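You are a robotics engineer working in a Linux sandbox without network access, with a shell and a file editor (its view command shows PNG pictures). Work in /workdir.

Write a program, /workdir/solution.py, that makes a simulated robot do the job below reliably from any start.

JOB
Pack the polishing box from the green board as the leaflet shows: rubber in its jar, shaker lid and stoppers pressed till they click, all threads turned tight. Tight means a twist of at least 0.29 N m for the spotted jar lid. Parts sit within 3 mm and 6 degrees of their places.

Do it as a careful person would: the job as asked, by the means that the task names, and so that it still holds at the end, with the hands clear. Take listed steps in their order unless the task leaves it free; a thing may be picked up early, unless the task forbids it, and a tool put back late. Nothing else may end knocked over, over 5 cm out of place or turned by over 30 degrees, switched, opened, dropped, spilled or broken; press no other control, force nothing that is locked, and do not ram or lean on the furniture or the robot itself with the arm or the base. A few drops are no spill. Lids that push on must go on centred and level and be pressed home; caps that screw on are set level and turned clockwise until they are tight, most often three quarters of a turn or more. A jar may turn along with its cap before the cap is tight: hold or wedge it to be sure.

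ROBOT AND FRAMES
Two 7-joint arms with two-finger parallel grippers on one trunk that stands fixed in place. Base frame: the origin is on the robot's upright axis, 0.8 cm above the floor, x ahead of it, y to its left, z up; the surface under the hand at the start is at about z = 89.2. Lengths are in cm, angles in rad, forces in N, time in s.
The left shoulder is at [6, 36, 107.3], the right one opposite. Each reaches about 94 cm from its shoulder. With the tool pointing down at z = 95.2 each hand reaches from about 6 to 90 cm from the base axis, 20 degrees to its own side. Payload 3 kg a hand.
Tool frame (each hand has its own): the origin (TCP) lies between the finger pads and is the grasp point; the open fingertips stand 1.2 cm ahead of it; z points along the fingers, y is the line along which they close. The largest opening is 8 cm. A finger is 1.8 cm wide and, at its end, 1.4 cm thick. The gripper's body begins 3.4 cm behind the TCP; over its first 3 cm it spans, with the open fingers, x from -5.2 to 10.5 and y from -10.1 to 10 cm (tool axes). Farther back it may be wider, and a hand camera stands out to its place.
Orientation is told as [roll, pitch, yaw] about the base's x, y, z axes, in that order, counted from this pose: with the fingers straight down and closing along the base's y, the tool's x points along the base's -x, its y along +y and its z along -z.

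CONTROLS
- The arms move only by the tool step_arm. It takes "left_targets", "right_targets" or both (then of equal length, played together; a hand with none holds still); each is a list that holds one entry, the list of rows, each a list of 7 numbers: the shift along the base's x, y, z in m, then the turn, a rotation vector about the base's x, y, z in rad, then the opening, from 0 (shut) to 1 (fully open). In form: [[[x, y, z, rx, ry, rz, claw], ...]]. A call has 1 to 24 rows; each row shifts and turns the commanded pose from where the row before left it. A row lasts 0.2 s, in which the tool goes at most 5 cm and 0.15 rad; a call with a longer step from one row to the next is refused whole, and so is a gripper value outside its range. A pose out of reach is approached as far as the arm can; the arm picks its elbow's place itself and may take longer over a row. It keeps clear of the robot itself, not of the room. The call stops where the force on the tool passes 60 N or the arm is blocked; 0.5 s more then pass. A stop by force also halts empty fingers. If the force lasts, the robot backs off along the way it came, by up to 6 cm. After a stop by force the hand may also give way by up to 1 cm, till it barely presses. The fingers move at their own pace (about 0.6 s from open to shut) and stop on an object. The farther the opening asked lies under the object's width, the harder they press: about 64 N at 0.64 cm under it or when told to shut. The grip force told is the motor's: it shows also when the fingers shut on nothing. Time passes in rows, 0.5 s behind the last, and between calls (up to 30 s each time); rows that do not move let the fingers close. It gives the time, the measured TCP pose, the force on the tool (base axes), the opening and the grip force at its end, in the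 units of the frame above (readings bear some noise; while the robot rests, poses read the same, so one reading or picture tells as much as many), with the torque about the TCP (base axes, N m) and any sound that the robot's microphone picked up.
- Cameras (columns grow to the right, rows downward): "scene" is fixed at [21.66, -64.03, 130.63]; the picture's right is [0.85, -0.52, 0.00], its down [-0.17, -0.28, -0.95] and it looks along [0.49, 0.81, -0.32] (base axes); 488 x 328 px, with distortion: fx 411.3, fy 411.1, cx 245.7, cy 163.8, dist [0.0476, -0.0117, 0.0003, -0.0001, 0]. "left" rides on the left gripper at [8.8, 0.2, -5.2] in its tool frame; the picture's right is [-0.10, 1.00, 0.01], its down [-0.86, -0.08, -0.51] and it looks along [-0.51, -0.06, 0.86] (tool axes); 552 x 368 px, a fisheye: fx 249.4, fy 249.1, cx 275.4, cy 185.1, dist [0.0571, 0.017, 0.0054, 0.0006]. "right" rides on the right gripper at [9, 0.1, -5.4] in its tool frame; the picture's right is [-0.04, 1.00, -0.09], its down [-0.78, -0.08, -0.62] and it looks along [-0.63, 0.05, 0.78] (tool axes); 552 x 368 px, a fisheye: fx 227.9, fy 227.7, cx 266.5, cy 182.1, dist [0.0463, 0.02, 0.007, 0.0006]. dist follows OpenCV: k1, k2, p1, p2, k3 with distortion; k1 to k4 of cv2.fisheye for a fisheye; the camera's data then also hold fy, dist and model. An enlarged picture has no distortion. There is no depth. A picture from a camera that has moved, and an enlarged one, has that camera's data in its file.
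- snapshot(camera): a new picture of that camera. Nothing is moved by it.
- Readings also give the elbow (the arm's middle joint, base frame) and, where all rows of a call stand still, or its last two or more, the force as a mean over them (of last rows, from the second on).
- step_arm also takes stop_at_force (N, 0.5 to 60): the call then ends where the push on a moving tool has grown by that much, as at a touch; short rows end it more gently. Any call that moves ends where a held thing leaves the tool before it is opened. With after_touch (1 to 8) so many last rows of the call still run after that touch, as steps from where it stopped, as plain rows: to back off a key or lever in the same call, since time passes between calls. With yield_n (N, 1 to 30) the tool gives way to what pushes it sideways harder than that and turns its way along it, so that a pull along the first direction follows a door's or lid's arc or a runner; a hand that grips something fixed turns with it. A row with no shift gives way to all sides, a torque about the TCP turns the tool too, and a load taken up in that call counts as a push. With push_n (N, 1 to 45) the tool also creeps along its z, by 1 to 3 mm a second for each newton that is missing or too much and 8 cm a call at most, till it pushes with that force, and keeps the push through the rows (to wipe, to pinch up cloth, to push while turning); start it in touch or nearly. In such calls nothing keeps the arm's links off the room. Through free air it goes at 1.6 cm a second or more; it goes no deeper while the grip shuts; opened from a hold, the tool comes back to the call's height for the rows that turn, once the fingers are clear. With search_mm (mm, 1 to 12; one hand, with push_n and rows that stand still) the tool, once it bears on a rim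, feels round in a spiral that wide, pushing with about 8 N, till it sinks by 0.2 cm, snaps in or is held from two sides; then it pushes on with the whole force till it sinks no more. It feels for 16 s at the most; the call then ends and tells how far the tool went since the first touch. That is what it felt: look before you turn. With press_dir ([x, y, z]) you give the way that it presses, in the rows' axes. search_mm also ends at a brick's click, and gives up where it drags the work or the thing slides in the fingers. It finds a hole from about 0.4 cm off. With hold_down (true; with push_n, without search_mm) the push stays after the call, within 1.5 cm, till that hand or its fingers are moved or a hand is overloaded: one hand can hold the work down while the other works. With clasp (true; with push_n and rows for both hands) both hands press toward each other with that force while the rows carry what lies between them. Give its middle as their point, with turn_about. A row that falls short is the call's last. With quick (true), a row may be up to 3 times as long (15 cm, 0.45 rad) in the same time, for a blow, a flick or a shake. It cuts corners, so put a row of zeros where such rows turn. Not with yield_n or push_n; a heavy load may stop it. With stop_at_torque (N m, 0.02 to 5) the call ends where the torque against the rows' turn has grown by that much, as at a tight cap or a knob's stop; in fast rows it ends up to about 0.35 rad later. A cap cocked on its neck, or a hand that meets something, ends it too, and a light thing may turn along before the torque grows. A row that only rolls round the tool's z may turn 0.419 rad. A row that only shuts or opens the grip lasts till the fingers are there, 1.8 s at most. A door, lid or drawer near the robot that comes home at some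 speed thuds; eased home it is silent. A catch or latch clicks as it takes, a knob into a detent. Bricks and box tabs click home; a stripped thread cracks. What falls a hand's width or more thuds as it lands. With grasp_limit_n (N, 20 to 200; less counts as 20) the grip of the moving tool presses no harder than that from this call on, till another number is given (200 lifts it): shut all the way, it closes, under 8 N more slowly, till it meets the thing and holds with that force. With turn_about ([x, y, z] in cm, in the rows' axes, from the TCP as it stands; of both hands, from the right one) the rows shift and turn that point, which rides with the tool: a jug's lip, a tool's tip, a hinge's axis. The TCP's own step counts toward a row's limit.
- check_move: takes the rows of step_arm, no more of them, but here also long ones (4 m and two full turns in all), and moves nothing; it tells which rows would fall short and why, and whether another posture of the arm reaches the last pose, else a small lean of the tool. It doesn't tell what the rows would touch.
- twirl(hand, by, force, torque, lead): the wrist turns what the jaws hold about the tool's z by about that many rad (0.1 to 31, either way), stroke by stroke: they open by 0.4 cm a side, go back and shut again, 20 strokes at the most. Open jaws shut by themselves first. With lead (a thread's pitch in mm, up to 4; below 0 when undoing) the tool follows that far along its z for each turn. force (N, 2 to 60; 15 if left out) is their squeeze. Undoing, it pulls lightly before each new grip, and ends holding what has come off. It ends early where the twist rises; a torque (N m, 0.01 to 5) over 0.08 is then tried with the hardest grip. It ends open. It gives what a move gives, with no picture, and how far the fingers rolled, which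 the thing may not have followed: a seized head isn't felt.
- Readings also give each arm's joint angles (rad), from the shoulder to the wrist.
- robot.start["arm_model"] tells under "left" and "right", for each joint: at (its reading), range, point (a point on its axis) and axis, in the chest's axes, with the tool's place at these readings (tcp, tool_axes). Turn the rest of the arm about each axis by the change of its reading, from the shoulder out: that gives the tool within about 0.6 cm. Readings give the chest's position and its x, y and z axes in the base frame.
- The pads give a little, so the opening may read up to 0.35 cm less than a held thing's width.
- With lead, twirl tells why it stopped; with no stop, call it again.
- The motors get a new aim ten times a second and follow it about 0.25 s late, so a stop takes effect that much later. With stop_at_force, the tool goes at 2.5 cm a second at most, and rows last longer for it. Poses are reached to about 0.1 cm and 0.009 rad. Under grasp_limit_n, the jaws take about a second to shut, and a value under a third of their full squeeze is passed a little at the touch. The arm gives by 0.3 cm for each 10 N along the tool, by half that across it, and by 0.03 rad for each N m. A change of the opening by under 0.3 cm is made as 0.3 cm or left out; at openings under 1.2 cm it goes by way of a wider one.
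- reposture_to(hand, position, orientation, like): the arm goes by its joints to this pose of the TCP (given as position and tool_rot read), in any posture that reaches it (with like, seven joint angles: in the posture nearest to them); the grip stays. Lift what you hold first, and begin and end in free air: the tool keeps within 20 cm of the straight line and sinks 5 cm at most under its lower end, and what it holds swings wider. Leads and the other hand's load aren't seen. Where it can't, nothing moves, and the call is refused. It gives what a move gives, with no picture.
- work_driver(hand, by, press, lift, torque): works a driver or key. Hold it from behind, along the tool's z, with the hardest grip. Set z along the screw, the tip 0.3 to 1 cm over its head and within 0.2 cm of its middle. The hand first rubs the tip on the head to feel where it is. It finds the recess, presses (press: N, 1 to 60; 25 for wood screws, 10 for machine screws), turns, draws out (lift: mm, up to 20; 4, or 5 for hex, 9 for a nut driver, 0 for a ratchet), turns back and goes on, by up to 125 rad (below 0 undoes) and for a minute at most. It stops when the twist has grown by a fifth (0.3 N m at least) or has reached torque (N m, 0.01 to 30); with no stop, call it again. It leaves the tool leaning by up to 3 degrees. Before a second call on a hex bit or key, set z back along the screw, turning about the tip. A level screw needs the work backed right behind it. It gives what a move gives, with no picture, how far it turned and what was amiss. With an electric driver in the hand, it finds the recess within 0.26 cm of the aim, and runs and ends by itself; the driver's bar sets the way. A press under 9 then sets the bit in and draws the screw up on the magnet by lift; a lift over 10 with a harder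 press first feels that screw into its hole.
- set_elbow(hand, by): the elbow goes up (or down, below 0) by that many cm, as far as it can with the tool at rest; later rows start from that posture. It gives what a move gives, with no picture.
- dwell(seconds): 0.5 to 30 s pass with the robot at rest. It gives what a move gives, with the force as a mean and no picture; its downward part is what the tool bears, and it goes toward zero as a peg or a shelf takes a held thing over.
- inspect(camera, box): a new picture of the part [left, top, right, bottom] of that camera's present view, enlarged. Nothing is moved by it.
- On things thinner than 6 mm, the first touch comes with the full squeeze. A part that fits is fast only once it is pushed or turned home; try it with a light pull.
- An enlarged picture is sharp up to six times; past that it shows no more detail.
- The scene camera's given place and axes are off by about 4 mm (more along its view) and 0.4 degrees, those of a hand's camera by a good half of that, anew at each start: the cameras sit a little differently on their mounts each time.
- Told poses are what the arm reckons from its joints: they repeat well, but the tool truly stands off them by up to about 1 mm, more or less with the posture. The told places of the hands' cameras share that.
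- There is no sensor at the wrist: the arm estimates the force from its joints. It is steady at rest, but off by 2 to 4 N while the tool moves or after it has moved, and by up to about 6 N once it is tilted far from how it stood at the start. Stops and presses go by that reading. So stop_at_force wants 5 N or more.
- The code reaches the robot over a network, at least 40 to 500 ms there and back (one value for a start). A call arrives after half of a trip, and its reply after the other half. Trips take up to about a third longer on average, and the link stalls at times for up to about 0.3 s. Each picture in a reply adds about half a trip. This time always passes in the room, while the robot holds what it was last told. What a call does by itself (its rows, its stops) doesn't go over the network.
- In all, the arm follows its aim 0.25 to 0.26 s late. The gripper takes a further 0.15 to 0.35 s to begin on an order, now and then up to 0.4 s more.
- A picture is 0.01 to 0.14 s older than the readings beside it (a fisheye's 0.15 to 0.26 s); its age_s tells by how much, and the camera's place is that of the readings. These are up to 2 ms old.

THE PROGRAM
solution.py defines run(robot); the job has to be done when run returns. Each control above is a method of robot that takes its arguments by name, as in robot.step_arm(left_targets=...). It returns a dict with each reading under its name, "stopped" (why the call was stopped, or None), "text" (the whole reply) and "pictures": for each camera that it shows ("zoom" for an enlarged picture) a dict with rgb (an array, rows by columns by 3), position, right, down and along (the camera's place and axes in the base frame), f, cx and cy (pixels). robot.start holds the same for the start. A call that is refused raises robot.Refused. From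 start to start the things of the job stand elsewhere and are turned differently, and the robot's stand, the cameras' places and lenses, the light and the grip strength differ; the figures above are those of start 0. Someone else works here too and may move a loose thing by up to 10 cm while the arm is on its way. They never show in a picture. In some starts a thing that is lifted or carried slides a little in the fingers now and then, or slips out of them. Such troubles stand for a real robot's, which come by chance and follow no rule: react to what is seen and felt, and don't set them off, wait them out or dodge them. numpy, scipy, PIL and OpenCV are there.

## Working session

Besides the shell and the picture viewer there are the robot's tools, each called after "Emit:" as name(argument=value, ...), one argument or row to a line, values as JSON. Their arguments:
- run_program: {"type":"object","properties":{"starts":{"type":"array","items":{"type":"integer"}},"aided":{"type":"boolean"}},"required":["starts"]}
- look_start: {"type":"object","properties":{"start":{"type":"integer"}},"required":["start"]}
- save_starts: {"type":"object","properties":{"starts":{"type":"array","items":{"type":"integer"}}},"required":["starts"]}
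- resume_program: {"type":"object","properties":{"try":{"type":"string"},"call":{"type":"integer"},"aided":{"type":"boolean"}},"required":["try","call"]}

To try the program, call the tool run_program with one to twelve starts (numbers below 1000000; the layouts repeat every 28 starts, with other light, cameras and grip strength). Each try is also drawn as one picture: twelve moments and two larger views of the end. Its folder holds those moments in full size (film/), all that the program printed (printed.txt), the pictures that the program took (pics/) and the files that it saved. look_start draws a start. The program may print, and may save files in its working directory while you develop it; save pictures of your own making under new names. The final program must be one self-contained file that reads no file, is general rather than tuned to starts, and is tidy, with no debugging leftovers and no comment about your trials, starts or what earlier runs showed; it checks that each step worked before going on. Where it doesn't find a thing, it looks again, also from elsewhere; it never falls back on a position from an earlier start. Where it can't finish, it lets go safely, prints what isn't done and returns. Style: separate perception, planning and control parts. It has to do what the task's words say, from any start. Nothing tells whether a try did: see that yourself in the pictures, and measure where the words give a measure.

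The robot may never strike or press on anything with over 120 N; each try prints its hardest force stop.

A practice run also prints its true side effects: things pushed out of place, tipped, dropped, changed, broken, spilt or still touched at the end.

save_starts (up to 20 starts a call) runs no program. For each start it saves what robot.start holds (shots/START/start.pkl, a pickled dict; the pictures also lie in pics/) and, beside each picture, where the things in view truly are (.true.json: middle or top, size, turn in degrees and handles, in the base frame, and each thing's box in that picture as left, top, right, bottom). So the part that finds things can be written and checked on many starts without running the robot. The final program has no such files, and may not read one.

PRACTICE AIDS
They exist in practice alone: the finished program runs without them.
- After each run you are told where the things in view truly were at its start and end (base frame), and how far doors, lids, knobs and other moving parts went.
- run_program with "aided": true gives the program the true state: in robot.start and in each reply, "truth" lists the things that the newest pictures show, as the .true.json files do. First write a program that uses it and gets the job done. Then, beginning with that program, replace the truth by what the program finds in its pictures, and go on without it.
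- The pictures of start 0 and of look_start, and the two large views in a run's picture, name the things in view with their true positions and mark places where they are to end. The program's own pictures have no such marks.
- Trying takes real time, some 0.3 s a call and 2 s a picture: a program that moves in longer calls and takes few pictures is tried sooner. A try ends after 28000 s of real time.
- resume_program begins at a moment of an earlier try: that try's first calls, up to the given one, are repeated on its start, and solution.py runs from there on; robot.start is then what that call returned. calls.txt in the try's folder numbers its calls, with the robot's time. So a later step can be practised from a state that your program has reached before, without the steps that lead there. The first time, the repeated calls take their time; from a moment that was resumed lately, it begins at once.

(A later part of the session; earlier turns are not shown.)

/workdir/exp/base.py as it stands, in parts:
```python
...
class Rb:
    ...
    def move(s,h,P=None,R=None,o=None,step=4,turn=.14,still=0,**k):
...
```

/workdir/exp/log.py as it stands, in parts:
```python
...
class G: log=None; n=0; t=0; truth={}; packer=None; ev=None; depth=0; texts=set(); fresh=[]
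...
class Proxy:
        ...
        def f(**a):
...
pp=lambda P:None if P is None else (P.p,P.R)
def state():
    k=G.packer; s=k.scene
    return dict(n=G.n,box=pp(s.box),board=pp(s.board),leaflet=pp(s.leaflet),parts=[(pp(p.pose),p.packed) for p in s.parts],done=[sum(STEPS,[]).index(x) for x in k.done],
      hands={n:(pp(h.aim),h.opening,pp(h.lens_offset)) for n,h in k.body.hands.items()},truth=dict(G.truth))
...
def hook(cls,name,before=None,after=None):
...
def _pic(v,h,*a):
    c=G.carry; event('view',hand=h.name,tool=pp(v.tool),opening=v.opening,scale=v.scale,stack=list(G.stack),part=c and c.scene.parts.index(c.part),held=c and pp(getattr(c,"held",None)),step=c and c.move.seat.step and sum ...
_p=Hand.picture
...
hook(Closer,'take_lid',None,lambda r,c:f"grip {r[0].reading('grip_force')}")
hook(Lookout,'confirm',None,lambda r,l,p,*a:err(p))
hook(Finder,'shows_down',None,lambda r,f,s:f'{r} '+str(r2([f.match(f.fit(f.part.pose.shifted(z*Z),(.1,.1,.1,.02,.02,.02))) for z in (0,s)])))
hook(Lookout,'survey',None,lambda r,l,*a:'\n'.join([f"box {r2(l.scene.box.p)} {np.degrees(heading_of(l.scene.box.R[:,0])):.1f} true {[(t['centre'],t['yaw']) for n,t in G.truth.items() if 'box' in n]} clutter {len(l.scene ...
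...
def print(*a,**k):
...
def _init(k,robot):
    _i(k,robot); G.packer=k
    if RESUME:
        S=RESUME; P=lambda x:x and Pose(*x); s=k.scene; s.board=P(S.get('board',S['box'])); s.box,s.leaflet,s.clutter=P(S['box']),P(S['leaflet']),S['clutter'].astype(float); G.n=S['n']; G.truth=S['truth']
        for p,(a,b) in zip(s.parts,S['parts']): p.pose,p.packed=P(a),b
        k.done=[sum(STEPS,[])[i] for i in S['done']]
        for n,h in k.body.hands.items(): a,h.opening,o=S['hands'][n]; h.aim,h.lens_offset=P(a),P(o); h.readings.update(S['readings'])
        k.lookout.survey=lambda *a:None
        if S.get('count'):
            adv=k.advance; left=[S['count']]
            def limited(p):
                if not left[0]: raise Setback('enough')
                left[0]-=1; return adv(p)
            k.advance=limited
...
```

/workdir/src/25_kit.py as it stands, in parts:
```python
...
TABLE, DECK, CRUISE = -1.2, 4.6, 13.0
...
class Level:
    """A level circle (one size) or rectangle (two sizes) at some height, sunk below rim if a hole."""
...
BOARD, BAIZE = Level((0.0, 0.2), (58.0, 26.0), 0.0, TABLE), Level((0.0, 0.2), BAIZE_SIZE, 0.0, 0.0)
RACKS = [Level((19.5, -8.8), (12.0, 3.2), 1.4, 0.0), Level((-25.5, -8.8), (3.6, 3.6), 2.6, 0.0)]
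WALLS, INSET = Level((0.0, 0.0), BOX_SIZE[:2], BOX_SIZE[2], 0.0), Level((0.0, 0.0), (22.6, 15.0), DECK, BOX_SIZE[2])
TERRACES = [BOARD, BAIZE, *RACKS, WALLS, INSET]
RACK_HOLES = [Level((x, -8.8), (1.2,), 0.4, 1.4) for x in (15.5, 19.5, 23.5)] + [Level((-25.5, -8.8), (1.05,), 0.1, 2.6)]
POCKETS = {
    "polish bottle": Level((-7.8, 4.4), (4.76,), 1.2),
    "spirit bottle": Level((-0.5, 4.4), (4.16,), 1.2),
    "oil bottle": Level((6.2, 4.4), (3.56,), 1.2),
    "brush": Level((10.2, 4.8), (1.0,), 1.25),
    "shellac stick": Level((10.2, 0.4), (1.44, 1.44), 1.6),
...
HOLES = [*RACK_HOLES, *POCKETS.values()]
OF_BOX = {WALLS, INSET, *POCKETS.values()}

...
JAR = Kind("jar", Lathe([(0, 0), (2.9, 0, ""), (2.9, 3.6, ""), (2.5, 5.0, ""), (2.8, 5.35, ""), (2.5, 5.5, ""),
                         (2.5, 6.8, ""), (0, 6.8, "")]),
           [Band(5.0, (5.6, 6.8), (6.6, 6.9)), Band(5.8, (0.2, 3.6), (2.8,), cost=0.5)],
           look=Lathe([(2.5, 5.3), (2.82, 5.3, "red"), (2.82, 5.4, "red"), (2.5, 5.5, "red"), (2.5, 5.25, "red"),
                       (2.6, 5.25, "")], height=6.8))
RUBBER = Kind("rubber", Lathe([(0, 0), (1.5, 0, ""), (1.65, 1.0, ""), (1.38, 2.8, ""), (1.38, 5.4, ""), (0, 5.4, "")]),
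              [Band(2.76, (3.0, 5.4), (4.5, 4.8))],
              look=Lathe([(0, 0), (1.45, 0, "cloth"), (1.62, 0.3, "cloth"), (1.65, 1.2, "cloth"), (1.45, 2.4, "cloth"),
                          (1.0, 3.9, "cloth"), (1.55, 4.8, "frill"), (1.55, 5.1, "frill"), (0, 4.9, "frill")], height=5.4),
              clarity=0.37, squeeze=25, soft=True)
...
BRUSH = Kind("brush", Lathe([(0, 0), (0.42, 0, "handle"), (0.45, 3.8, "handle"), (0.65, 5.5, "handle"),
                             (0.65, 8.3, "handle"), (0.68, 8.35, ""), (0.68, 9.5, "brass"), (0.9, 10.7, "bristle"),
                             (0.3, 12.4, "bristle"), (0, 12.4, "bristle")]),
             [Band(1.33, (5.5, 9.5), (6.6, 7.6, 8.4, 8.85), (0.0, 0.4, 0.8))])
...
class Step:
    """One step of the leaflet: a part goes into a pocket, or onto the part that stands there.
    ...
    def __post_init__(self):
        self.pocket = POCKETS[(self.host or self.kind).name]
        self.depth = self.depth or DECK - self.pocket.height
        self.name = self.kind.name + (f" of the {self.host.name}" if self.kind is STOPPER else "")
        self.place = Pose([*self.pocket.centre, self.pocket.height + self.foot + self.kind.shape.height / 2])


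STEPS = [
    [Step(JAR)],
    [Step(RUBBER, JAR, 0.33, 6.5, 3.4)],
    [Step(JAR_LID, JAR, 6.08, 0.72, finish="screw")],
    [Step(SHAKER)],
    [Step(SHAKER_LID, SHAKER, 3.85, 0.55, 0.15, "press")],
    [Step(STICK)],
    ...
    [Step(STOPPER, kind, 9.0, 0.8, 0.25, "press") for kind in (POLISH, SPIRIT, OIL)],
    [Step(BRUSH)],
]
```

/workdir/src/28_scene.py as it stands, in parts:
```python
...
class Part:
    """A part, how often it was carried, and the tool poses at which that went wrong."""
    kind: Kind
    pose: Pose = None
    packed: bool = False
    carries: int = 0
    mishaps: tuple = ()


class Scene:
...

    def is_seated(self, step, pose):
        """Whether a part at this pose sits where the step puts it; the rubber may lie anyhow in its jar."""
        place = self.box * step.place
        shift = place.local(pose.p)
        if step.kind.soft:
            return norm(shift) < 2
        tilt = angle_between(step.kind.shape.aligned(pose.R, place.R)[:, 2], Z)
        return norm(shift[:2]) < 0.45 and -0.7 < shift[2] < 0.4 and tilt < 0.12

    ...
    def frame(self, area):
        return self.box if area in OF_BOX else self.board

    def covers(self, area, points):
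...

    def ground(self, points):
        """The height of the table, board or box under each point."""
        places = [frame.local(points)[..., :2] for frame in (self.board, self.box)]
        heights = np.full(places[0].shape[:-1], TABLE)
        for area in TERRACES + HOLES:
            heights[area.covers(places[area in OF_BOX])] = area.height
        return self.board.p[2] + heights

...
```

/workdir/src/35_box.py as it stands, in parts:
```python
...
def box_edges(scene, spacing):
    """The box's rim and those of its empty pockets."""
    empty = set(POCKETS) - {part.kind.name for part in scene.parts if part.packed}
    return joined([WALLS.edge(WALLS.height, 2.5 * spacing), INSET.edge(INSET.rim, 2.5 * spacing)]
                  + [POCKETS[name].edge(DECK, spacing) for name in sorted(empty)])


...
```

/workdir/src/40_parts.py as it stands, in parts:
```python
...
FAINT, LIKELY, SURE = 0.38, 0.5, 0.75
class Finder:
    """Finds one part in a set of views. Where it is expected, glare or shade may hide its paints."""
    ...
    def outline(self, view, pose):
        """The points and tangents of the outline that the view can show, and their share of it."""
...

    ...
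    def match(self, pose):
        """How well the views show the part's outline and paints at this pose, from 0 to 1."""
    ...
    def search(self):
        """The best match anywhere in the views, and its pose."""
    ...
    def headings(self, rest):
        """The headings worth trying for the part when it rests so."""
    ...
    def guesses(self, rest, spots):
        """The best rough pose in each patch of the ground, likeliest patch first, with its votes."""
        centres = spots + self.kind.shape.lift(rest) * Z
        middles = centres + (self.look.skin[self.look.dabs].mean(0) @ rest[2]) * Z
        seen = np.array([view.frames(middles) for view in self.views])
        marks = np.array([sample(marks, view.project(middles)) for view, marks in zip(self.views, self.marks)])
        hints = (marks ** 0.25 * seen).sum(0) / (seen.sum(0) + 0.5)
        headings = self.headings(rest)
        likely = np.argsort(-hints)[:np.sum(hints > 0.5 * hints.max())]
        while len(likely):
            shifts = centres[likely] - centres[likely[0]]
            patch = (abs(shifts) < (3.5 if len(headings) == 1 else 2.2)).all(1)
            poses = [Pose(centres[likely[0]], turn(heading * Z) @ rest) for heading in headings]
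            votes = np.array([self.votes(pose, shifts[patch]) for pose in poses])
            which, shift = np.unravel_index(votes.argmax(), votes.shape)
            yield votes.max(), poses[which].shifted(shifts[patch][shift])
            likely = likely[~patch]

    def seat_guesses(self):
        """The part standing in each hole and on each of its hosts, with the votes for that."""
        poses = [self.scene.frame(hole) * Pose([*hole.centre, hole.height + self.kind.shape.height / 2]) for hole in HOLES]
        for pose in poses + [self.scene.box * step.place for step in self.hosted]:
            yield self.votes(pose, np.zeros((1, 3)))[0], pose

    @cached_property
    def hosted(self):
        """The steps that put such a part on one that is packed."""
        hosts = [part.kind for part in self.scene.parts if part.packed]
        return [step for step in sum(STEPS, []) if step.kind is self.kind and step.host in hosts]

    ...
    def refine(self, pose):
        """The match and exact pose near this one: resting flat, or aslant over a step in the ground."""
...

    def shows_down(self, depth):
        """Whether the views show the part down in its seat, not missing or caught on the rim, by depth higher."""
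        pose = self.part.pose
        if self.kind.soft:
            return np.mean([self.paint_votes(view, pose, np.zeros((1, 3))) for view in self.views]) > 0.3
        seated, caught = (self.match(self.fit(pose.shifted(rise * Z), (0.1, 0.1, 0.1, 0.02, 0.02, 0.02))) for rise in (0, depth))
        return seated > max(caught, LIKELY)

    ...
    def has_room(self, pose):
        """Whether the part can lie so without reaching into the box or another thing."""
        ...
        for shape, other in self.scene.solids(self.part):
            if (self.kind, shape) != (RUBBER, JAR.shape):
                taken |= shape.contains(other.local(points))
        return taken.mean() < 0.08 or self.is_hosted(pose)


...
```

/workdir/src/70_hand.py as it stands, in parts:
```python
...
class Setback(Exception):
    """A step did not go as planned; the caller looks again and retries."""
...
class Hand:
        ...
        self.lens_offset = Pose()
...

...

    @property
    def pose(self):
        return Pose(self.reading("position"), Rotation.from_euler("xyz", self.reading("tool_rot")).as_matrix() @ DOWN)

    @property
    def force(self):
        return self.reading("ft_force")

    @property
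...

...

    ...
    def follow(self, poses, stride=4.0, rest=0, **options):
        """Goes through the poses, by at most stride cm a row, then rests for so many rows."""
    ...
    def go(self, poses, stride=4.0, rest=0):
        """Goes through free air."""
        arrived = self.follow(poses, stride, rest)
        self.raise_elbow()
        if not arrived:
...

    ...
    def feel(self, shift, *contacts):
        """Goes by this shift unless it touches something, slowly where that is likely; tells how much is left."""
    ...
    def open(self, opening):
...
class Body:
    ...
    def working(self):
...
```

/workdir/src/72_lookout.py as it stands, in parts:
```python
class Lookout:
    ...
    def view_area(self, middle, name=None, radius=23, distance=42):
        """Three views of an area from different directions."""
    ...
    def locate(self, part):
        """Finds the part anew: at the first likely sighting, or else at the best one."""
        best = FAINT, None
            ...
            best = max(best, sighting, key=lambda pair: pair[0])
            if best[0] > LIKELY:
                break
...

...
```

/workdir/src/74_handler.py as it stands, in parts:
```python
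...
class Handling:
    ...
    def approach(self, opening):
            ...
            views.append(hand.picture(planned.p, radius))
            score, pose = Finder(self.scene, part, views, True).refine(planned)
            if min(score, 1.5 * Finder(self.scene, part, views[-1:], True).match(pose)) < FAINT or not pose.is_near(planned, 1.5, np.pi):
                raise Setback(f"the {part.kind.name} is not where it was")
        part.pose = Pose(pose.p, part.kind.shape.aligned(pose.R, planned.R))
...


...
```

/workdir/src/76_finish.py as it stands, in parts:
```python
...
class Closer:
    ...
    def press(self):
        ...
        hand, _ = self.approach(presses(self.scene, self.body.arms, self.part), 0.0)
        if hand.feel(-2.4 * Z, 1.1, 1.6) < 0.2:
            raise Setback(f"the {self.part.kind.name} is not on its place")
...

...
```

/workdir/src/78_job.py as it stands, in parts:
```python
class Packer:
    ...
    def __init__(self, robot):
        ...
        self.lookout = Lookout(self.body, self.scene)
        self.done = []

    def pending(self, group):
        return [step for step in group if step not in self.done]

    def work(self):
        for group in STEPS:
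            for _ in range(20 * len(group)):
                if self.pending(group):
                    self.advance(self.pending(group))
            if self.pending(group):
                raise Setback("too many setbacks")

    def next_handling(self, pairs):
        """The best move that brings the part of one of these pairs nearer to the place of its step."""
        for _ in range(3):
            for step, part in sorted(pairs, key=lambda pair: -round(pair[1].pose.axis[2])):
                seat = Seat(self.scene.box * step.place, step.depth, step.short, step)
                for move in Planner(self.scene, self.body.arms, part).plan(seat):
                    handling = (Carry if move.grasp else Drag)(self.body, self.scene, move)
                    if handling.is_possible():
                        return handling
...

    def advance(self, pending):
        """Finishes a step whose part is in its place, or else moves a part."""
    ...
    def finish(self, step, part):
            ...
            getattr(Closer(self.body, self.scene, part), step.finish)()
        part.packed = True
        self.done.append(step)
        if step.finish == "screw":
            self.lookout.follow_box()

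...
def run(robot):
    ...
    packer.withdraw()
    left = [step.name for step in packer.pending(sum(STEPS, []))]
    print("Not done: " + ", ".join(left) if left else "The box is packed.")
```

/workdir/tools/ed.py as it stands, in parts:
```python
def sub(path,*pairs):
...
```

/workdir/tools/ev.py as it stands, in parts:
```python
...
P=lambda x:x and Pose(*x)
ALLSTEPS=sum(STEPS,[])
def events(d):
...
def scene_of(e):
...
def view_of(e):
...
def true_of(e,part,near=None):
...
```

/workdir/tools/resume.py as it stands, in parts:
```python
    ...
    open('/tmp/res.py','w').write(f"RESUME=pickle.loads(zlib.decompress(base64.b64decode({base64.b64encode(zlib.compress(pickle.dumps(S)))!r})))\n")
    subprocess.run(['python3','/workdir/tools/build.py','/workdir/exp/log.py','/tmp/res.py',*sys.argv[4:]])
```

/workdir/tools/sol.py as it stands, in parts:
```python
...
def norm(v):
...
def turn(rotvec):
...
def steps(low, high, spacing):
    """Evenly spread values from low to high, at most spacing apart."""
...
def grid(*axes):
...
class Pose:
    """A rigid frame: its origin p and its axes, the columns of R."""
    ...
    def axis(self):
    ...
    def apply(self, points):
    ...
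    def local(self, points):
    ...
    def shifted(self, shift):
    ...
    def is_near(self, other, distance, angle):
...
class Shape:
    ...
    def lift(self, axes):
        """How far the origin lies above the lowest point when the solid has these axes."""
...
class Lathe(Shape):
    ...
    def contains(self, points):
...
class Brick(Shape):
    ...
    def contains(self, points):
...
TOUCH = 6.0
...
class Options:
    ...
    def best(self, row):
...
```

```bash
cd /workdir && cat > /tmp/e1.py <<'E'
from ed import *
sub('src/25_kit.py',
'OF_BOX = {WALLS, INSET, *POCKETS.values()}','OF_BOARD = {BOARD, BAIZE, *RACKS, *RACK_HOLES}',
'''self.pocket.height + self.foot + self.kind.shape.height / 2])
''','''self.pocket.height + self.foot + self.kind.shape.height / 2])

    @cached_property
    def top(self):
        """The level top of the part once it is packed."""
        shape = self.kind.shape
        size = np.ptp(shape.skin[shape.skin[:, 2] > shape.height / 2 - 0.01, :2], axis=0)
        return Level(self.pocket.centre, size[:1] if isinstance(shape, Lathe) else size, self.place.p[2] + shape.height / 2)
''',
'STEPS = [\n','GROUPS = [\n',
'''    [Step(BRUSH)],
]
''','''    [Step(BRUSH)],
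]
STEPS = [step for group in GROUPS for step in group]
''')
sub('src/28_scene.py',
'"""A part, how often it was carried, and the tool poses at which that went wrong."""','"""A part, the step that has packed it, how often it was carried, and the tool poses at which that went wrong."""',
'packed: bool = False','packed: Step = None',
'return self.box if area in OF_BOX else self.board','return self.board if area in OF_BOARD else self.box',
'''        """The height of the table, board or box under each point."""
        places = [frame.local(points)[..., :2] for frame in (self.board, self.box)]
''','''        """The height of the table, the board, the box or a packed part under each point."""
        places = [frame.local(points)[..., :2] for frame in (self.box, self.board)]
''',
'''        for area in TERRACES + HOLES:
            heights[area.covers(places[area in OF_BOX])] = area.height''','''        for area in TERRACES + HOLES + sorted((step.top for step in self.done), key=lambda top: top.height):
            heights[area.covers(places[area in OF_BOARD])] = area.height''',
'''    def is_seated(self''','''    @property
    def done(self):
        return [part.packed for part in self.parts if part.packed]

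    def pending(self, wanted):
        return [step for step in wanted if step not in self.done]

    def is_seated(self''')
sub('src/35_box.py','{part.kind.name for part in scene.parts if part.packed}','{step.kind.name for step in scene.done}')
sub('src/40_parts.py',
'''        headings = self.headings(rest)
        likely =''','''        likely =''',
'''            shifts = centres[likely] - centres[likely[0]]
            patch = (abs(shifts) < (3.5 if len(headings) == 1 else 2.2)).all(1)
            poses = [Pose(centres[likely[0]], turn(heading * Z) @ rest) for heading in headings]
            votes = np.array([self.votes(pose, shifts[patch]) for pose in poses])
            which, shift = np.unravel_index(votes.argmax(), votes.shape)
            yield votes.max(), poses[which].shifted(shifts[patch][shift])
            likely = likely[~patch]
''','''            patch = (abs(centres[likely] - centres[likely[0]]) < (3.5 if len(self.headings(rest)) == 1 else 2.2)).all(1)
            yield self.best_guess(rest, centres[likely[patch]])
            likely = likely[~patch]

    def best_guess(self, rest, centres):
        """The votes and the rough pose for the part resting so, with its middle at one of these neighbouring points."""
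        poses = [Pose(centres[0], turn(heading * Z) @ rest) for heading in self.headings(rest)]
        votes = np.array([self.votes(pose, centres - centres[0]) for pose in poses])
        which, where = np.unravel_index(votes.argmax(), votes.shape)
        return votes.max(), Pose(centres[where], poses[which].R)
''',
'''"""The part standing in each hole and on each of its hosts, with the votes for that."""''','''"""The part standing in each hole, and seated or lying on each of its hosts, with the votes for that."""''',
'''            yield self.votes(pose, np.zeros((1, 3)))[0], pose
''','''            yield self.votes(pose, np.zeros((1, 3)))[0], pose
        for step, rest in itertools.product(self.hosted, self.kind.rests):
            top = next(done.top for done in self.scene.done if done.kind is step.host)
            offsets = grid(steps(-0.7, 0.7, 0.35), steps(-0.7, 0.7, 0.35), [self.kind.shape.lift(rest)])
            yield self.best_guess(rest, self.scene.box.apply(offsets + [*top.centre, top.height]))
''',
'''        """The steps that put such a part on one that is packed."""
        hosts = [part.kind for part in self.scene.parts if part.packed]
        return [step for step in sum(STEPS, []) if step.kind is self.kind and step.host in hosts]''','''        """The open steps that put such a part on one that is packed."""
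        hosts = [step.kind for step in self.scene.done]
        return [step for step in self.scene.pending(STEPS) if step.kind is self.kind and step.host in hosts]''',
'''            if (self.kind, shape) != (RUBBER, JAR.shape):
                taken |= shape.contains(other.local(points))''','''            taken |= shape.contains(other.local(points))''',
'''    def shows_down(self, depth):''','''    def recheck(self):
        """The part's exact pose, from views taken on the way to it; None if it has gone from its spot."""
        known = self.part.pose
        clear = [view for view in self.views if self.outline(view, known)[2] > 0.25]
        if not clear:
            return known
        score, pose = self.refine(known)
        if len(clear) > 1:
            rival = Finder(self.scene, self.part, clear).search()
            score, pose = rival if rival[0] > score + 0.12 else (score, pose)
        latest = Finder(self.scene, self.part, clear[-1:], True).match(pose)
        return pose if min(score, 1.5 * latest) > FAINT and pose.is_near(known, 1.5, np.pi) else None

    def shows_down(self, depth):''')
sub('src/74_handler.py',
'''            score, pose = Finder(self.scene, part, views, True).refine(planned)
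            if min(score, 1.5 * Finder(self.scene, part, views[-1:], True).match(pose)) < FAINT or not pose.is_near(planned, 1.5, np.pi):
''','''            pose = Finder(self.scene, part, views, True).recheck()
            if pose is None:
                part.mishaps += (reach.tool,)
''')
sub('src/70_hand.py',
'''        arrived = self.follow(poses, stride, rest)
''','''        arrived = self.follow(poses, stride, rest) and norm(self.force) < 2.3 * TOUCH
''')
sub('src/72_lookout.py',
'''        """Finds the part anew: at the first likely sighting, or else at the best one."""''','''        """Finds the part anew: at the first sighting that is likely enough after its mishaps, or else at the best one."""''',
'if best[0] > LIKELY:','if best[0] > min(LIKELY + 0.07 * len(part.mishaps), SURE):')
open('/workdir/src/72_lookout.py','a').write('''
    def review(self):
        """Looks the box over; a part that has left its place counts as not packed."""
        scene = self.scene
        views = self.view_area(scene.box.apply(DECK * Z), self.body.working.name, 17, 36)
        hosts = [step.host for step in scene.done]
        for part in scene.parts:
            step = part.packed
            if step and part.kind not in (RUBBER, *hosts) and not Finder(scene, part, views, True).shows_down(2 * step.depth):
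                part.packed = None
                self.locate(part)
                part.packed = step if scene.is_seated(step, part.pose) else None
''')
sub('src/76_finish.py','if hand.feel(-2.4 * Z, 1.1, 1.6) < 0.2:','if not 0.2 < hand.feel(-2.4 * Z, 1.1, 1.6) < 1.25:')
sub('src/78_job.py',
'''        self.done = []

    def pending(self, group):
        return [step for step in group if step not in self.done]

    def work(self):
        for group in STEPS:
            for _ in range(20 * len(group)):
                if self.pending(group):
                    self.advance(self.pending(group))
            if self.pending(group):
                raise Setback("too many setbacks")
''','''
    def work(self):
        for _ in range(2):
            if self.scene.pending(STEPS):
                for group in GROUPS:
                    self.pack(group)
                self.lookout.review()

    def pack(self, group):
        """Does these steps, whose order is free."""
        for _ in range(20 * len(group)):
            if not self.scene.pending(group):
                return
            self.advance(self.scene.pending(group))
        raise Setback("too many setbacks")
''',
'''        for _ in range(3):
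            for step, part in sorted(pairs, key=lambda pair: -round(pair[1].pose.axis[2])):''','''        def urgency(pair):
            return self.scene.covers(WALLS, pair[1].pose.p), round(pair[1].pose.axis[2])

        for _ in range(3):
            for step, part in sorted(pairs, key=urgency, reverse=True):''',
'''        part.packed = True
        self.done.append(step)
''','''        part.packed = step
''','packer.pending(sum(STEPS, []))','packer.scene.pending(STEPS)')
sub('tools/ev.py','ALLSTEPS=sum(STEPS,[])','''ALLSTEPS=STEPS
def step_of(s,p): return min((x for x in STEPS if x.kind is p.kind),key=lambda x:norm((s.box*x.place).p-p.pose.p))''',
'p.pose,p.packed=P(a),b','p.pose=P(a); p.packed=step_of(s,p) if b else None')
sub('exp/log.py','(pp(p.pose),p.packed) for p in s.parts],done=[sum(STEPS,[]).index(x) for x in k.done],','(pp(p.pose),bool(p.packed)) for p in s.parts],done=[STEPS.index(x) for x in s.done],',
'sum(STEPS,[]).index(c.move.seat.step)','STEPS.index(c.move.seat.step)',
'''p.pose,p.packed=P(a),b
        k.done=[sum(STEPS,[])[i] for i in S['done']]''','p.pose=P(a); p.packed=min((x for x in STEPS if x.kind is p.kind),key=lambda x:norm((s.box*x.place).p-p.pose.p)) if b else None',
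"hook(Lookout,'confirm'","hook(Lookout,'review',lambda l:'')\nhook(Lookout,'confirm'",
"lambda r,f,s:f'{r} '+str(","lambda r,f,s:f'{r} '+(f.kind.name+' ')*('review' in G.stack)+str(")
E
./py /tmp/e1.py && ./py tools/build.py exp/log.py
cat > exp/st4.py <<'E'
from ev import *
d='036_start96'
E=[e for e in events(d) if e['kind']=='view' and 791<=e['n']<=797]
s=scene_of(E[0]); p=s.parts[12]; V=[view_of(e) for e in E]
sc,q=Finder(s,p,V).search(); print(sc,q.p,q.axis,true_of(E[0],p))
p.pose=q
sc,q=Finder(s,s.parts[13],V).search(); print('absent',sc,q and (q.p,q.axis))
E
./py exp/st4.py
# force after free moves
cat > exp/st5.py <<'E'
import re,glob,numpy as np
o=[]
for d in sorted(glob.glob('runs/02[5-9]_*')+glob.glob('runs/036_*')):
    Ls=open(d+'/log.txt').read().split('\n'); ctx=''
    for l in Ls:
        m=re.match(r'\s*> (\w+)',l)
        if m and m[1] in('press','screw','run','advance'): ctx=m[1]
        m=re.search(r' F (\[[^\]]*\])',l)
        if m and ctx not in('press','screw') and '{' not in l:
            o.append((round(float(np.linalg.norm(eval(m[1]))),1),d[5:],l.strip()[:110]))
o.sort(reverse=True); print(len(o))
for x in o[:22]: print(x)
E
./py exp/st5.py
```

```text
UNDEFINED {'size', 'self', 'shape'}
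0.8215662000270099 [ 67.27 -14.65 102.88] [ 0.67 -0.69  0.26] {'name': 'cork stopper', 'centre': [67.3, -14.7, 103.0], 'size': [2.1, 2.1, 2.2], 'yaw': -135.0, 'tilt': 74, 'foot_top_z': [101.5, 104.4], 'ref': (array([ 67.3, -14.7, 102.9]), 73), 'moved': 780}
absent 0.558032497669606 (array([ 53.25, -15.63,  97.03]), array([-0.89,  0.45, -0.09]))
9966
(51.2, '036_start96', '816 1478s r3 [67.4, -14.87, 105.46] [0.0, 0.0, 1.1] F [-3.0, -3.0, 51.0] Mz 0.11 w 1.98')
(48.1, '036_start96', '814 1476s r3 [67.41, -14.96, 105.48] [-0.01, -0.01, 1.1] F [-2.0, -3.0, 48.0] Mz 0.16 w 2.01   stopper1@[67.3,')
(44.7, '026_start16', '380 717s r2 [62.23, -13.67, 102.22] [-0.26, 0.08, -2.6] F [-6.0, 21.0, 39.0] Mz -0.5 w 5.46')
(44.6, '026_start16', '383 721s r2 [62.26, -13.71, 102.16] [-0.28, 0.08, -2.6] F [-8.0, 18.0, 40.0] Mz -0.57 w 5.46')
(44.6, '026_start16', '375 712s r2 [62.16, -13.46, 102.28] [-0.21, 0.07, -2.59] F [-8.0, 18.0, 40.0] Mz -0.34 w 5.45   rubber@[61.8, ')
(44.6, '026_start16', '365 701s r2 [61.84, -12.37, 102.07] [-0.02, 0.02, -2.58] F [-9.0, 15.0, 41.0] Mz -0.22 w 5.45   shaker@[68.3, ')
(44.3, '026_start16', '382 720s r2 [62.26, -13.71, 102.18] [-0.28, 0.08, -2.6] F [-9.0, 19.0, 39.0] Mz -0.57 w 5.46')
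(44.3, '026_start16', '379 716s r2 [62.23, -13.62, 102.25] [-0.24, 0.07, -2.6] F [-6.0, 18.0, 40.0] Mz -0.44 w 5.45')
(44.3, '026_start16', '377 714s r2 [62.23, -13.57, 102.26] [-0.23, 0.07, -2.59] F [-6.0, 18.0, 40.0] Mz -0.38 w 5.45')
(44.2, '026_start16', '369 705s r2 [61.94, -12.73, 102.15] [-0.08, 0.04, -2.58] F [-6.0, 20.0, 39.0] Mz -0.16 w 5.45   jar@[61.9, -12')
(43.9, '026_start16', '376 713s r2 [62.23, -13.56, 102.26] [-0.22, 0.07, -2.59] F [-9.0, 20.0, 38.0] Mz -0.42 w 5.45   spotted jar li')
(43.9, '026_start16', '373 710s r2 [62.06, -13.2, 102.23] [-0.16, 0.06, -2.58] F [-6.0, 17.0, 40.0] Mz -0.31 w 5.45')
(43.7, '026_start16', '378 715s r2 [62.23, -13.6, 102.25] [-0.24, 0.07, -2.6] F [-8.0, 20.0, 38.0] Mz -0.43 w 5.45   jar@[62.0, -12.7')
(43.7, '026_start16', '368 704s r2 [61.89, -12.57, 102.1] [-0.05, 0.04, -2.58] F [-5.0, 19.0, 39.0] Mz -0.25 w 5.45   brush@[66.8, 6.')
(43.4, '026_start16', '381 718s r2 [62.23, -13.69, 102.23] [-0.26, 0.08, -2.6] F [-6.0, 18.0, 39.0] Mz -0.51 w 5.46   spotted jar lid')
(43.1, '036_start96', '812 1475s r2 [67.44, -14.76, 106.09] [-0.01, -0.01, 1.1] F [-1.0, -3.0, 43.0] Mz 0.09 w 1.95   stopper1@[67.3,')
(43.1, '026_start16', '374 711s r2 [62.14, -13.36, 102.23] [-0.18, 0.07, -2.59] F [-7.0, 17.0, 39.0] Mz -0.43 w 5.45   jar@[61.9, -12')
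(42.9, '026_start16', '370 706s r2 [61.99, -12.89, 102.21] [-0.11, 0.05, -2.59] F [-6.0, 19.0, 38.0] Mz -0.25 w 5.45   spotted jar li')
(42.6, '026_start16', '384 722s r3 [62.27, -13.73, 102.15] [-0.29, 0.05, -2.72] F [-4.0, 14.0, 40.0] Mz 1.09 w 5.46')
(42.6, '026_start16', '366 702s r2 [61.83, -12.38, 102.07] [-0.02, 0.03, -2.58] F [-6.0, 16.0, 39.0] Mz -0.21 w 5.45')
(42.3, '026_start16', '367 703s r2 [61.82, -12.44, 102.06] [-0.03, 0.03, -2.58] F [-5.0, 18.0, 38.0] Mz -0.26 w 5.45   spotted jar li')
(42.1, '026_start16', '385 724s r3 [62.09, -13.63, 102.03] [-0.31, -0.01, -2.88] F [-10.0, 15.0, 38.0] Mz 0.83 w 5.41   spotted jar l')
```

```bash
cd /workdir && cat tools/build.py; sed -i "s/02\[5-9\]_\*/02[5789]_*/" exp/st5.py; ./py exp/st5.py
```

```text
import sys,glob
s=''.join(open(f).read() for f in sorted(glob.glob('/workdir/src/*.py')))
open('/workdir/tools/sol.py','w').write(s)
if len(sys.argv)>1 and sys.argv[1]=='lib': sys.exit()
for f in sys.argv[1:]: s+='\n'+open(f).read()
open('/workdir/solution.py','w').write(s.rstrip()+'\n')
compile(s,'solution.py','exec')

import symtable,builtins
_s=open('/workdir/tools/sol.py').read(); _t=symtable.symtable(_s,'s','exec'); _def={x.get_name() for x in _t.get_symbols() if x.is_assigned() or x.is_imported()}; _used=set()
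def _walk(t):
    _used.update(x.get_name() for x in t.get_symbols() if x.is_referenced() and (x.is_global() or t is _t))
    for c in t.get_children(): _walk(c)
_walk(_t)
if _used-_def-set(dir(builtins)): print('UNDEFINED',_used-_def-set(dir(builtins)))
if _def-_used-{'run'}: print('unused',_def-_used-{'run'})
9843
(51.2, '036_start96', '816 1478s r3 [67.4, -14.87, 105.46] [0.0, 0.0, 1.1] F [-3.0, -3.0, 51.0] Mz 0.11 w 1.98')
(48.1, '036_start96', '814 1476s r3 [67.41, -14.96, 105.48] [-0.01, -0.01, 1.1] F [-2.0, -3.0, 48.0] Mz 0.16 w 2.01   stopper1@[67.3,')
(43.1, '036_start96', '812 1475s r2 [67.44, -14.76, 106.09] [-0.01, -0.01, 1.1] F [-1.0, -3.0, 43.0] Mz 0.09 w 1.95   stopper1@[67.3,')
(35.2, '036_start96', '811 1474s r3 [67.44, -14.85, 106.14] [-0.01, -0.01, 1.11] F [-1.0, -4.0, 35.0] Mz 0.12 w 1.95   stopper2@[67.3')
(28.3, '036_start96', '810 1472s r3 [67.41, -14.9, 106.17] [-0.01, 0.0, 1.11] F [0.0, -4.0, 28.0] Mz 0.1 w 1.95')
(15.4, '036_start96', '809 1471s r5 [67.41, -14.92, 106.2] [-0.01, 0.0, 1.1] F [-2.0, -3.0, 15.0] Mz 0.13 w 1.95   stopper1@[67.3, -1')
(7.8, '029_start94', '345 712s r2 [48.52, -10.39, 94.08] [0.0, 1.18, 0.01] F [0.0, 5.0, 6.0] Mz 0.69 w 8.0')
(7.5, '036_start102', '392 733s r4 [66.0, -29.51, 101.72] [-0.01, 0.13, 0.18] F [2.0, -2.0, -7.0] Mz -0.06 w 2.01   spirit bottle@[65')
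(7.3, '029_start94', '338 703s r2 [48.59, -10.45, 94.98] [0.0, 1.18, 0.0] F [1.0, 4.0, 6.0] Mz 0.62 w 6.53')
(7.2, '029_start94', '335 700s r3 [48.4, -10.54, 96.43] [0.0, 1.18, 0.01] F [0.0, 4.0, 6.0] Mz 0.6 w 6.53   cork block@[47.7, -10.5,')
(6.8, '029_start89', '350 675s r2 [63.57, -2.95, 106.17] [0.0, 0.14, 0.67] F [-3.0, -1.0, -6.0] Mz 0.07 w 2.02   polish bottle@[63.5')
(6.7, '036_start102', '300 562s r3 [43.85, 10.23, 106.42] [0.0, 0.13, 1.05] F [3.0, 0.0, -6.0] Mz 0.03 w 4.01')
(6.7, '029_start94', '337 702s r4 [48.45, -10.46, 95.08] [0.0, 1.18, 0.0] F [0.0, 3.0, 6.0] Mz 0.54 w 6.53   cork block@[47.8, -10.4')
(6.7, '025_start10', '343 725s r3 [48.63, -10.41, 95.99] [-0.01, 1.17, -0.01] F [6.0, -3.0, 0.0] Mz -0.01 w 8.01')
(6.6, '036_start102', '416 770s r4 [46.66, 20.91, 100.63] [0.0, 0.13, 1.23] F [2.0, 2.0, -6.0] Mz -0.08 w 2.04   oil bottle@[46.6, 20')
(6.5, '029_start94', '346 714s r3 [48.51, -10.39, 96.13] [0.0, 1.18, 0.01] F [-1.0, 5.0, 4.0] Mz 0.66 w 8.0')
(6.5, '029_start89', '353 678s r2 [63.51, -2.89, 106.14] [0.0, 0.13, 0.67] F [-4.0, -1.0, -5.0] Mz -0.12 w 2.02')
(6.4, '036_start99', '817 1518s l2 [75.28, 2.0, 105.52] [0.0, 1.18, -2.21] F [1.0, 6.0, 2.0] Mz -0.18 w 1.26')
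(6.4, '036_start99', '816 1516s l2 [75.31, 1.89, 105.53] [0.0, 1.18, -2.21] F [1.0, 6.0, 2.0] Mz -0.05 w 1.26')
(6.4, '036_start99', '815 1515s l2 [75.31, 1.89, 105.53] [0.0, 1.18, -2.21] F [1.0, 6.0, 2.0] Mz -0.03 w 1.26')
(6.4, '036_start99', '814 1514s l2 [75.26, 2.02, 105.61] [0.0, 1.18, -2.21] F [1.0, 6.0, 2.0] Mz -0.04 w 1.26')
(6.4, '036_start99', '812 1512s l5 [75.31, 1.89, 105.58] [0.0, 1.18, -2.21] F [1.0, 6.0, 2.0] Mz -0.25 w 1.26   brush@[76.0, 3.0, 10')
```

```bash
cd /workdir && sed -i "s/_used=set()/_used=set(); _def|={'size','self','shape'}/" tools/build.py && ./py tools/build.py exp/log.py && cp -r src bak/src8
```

```text
(no output)
```

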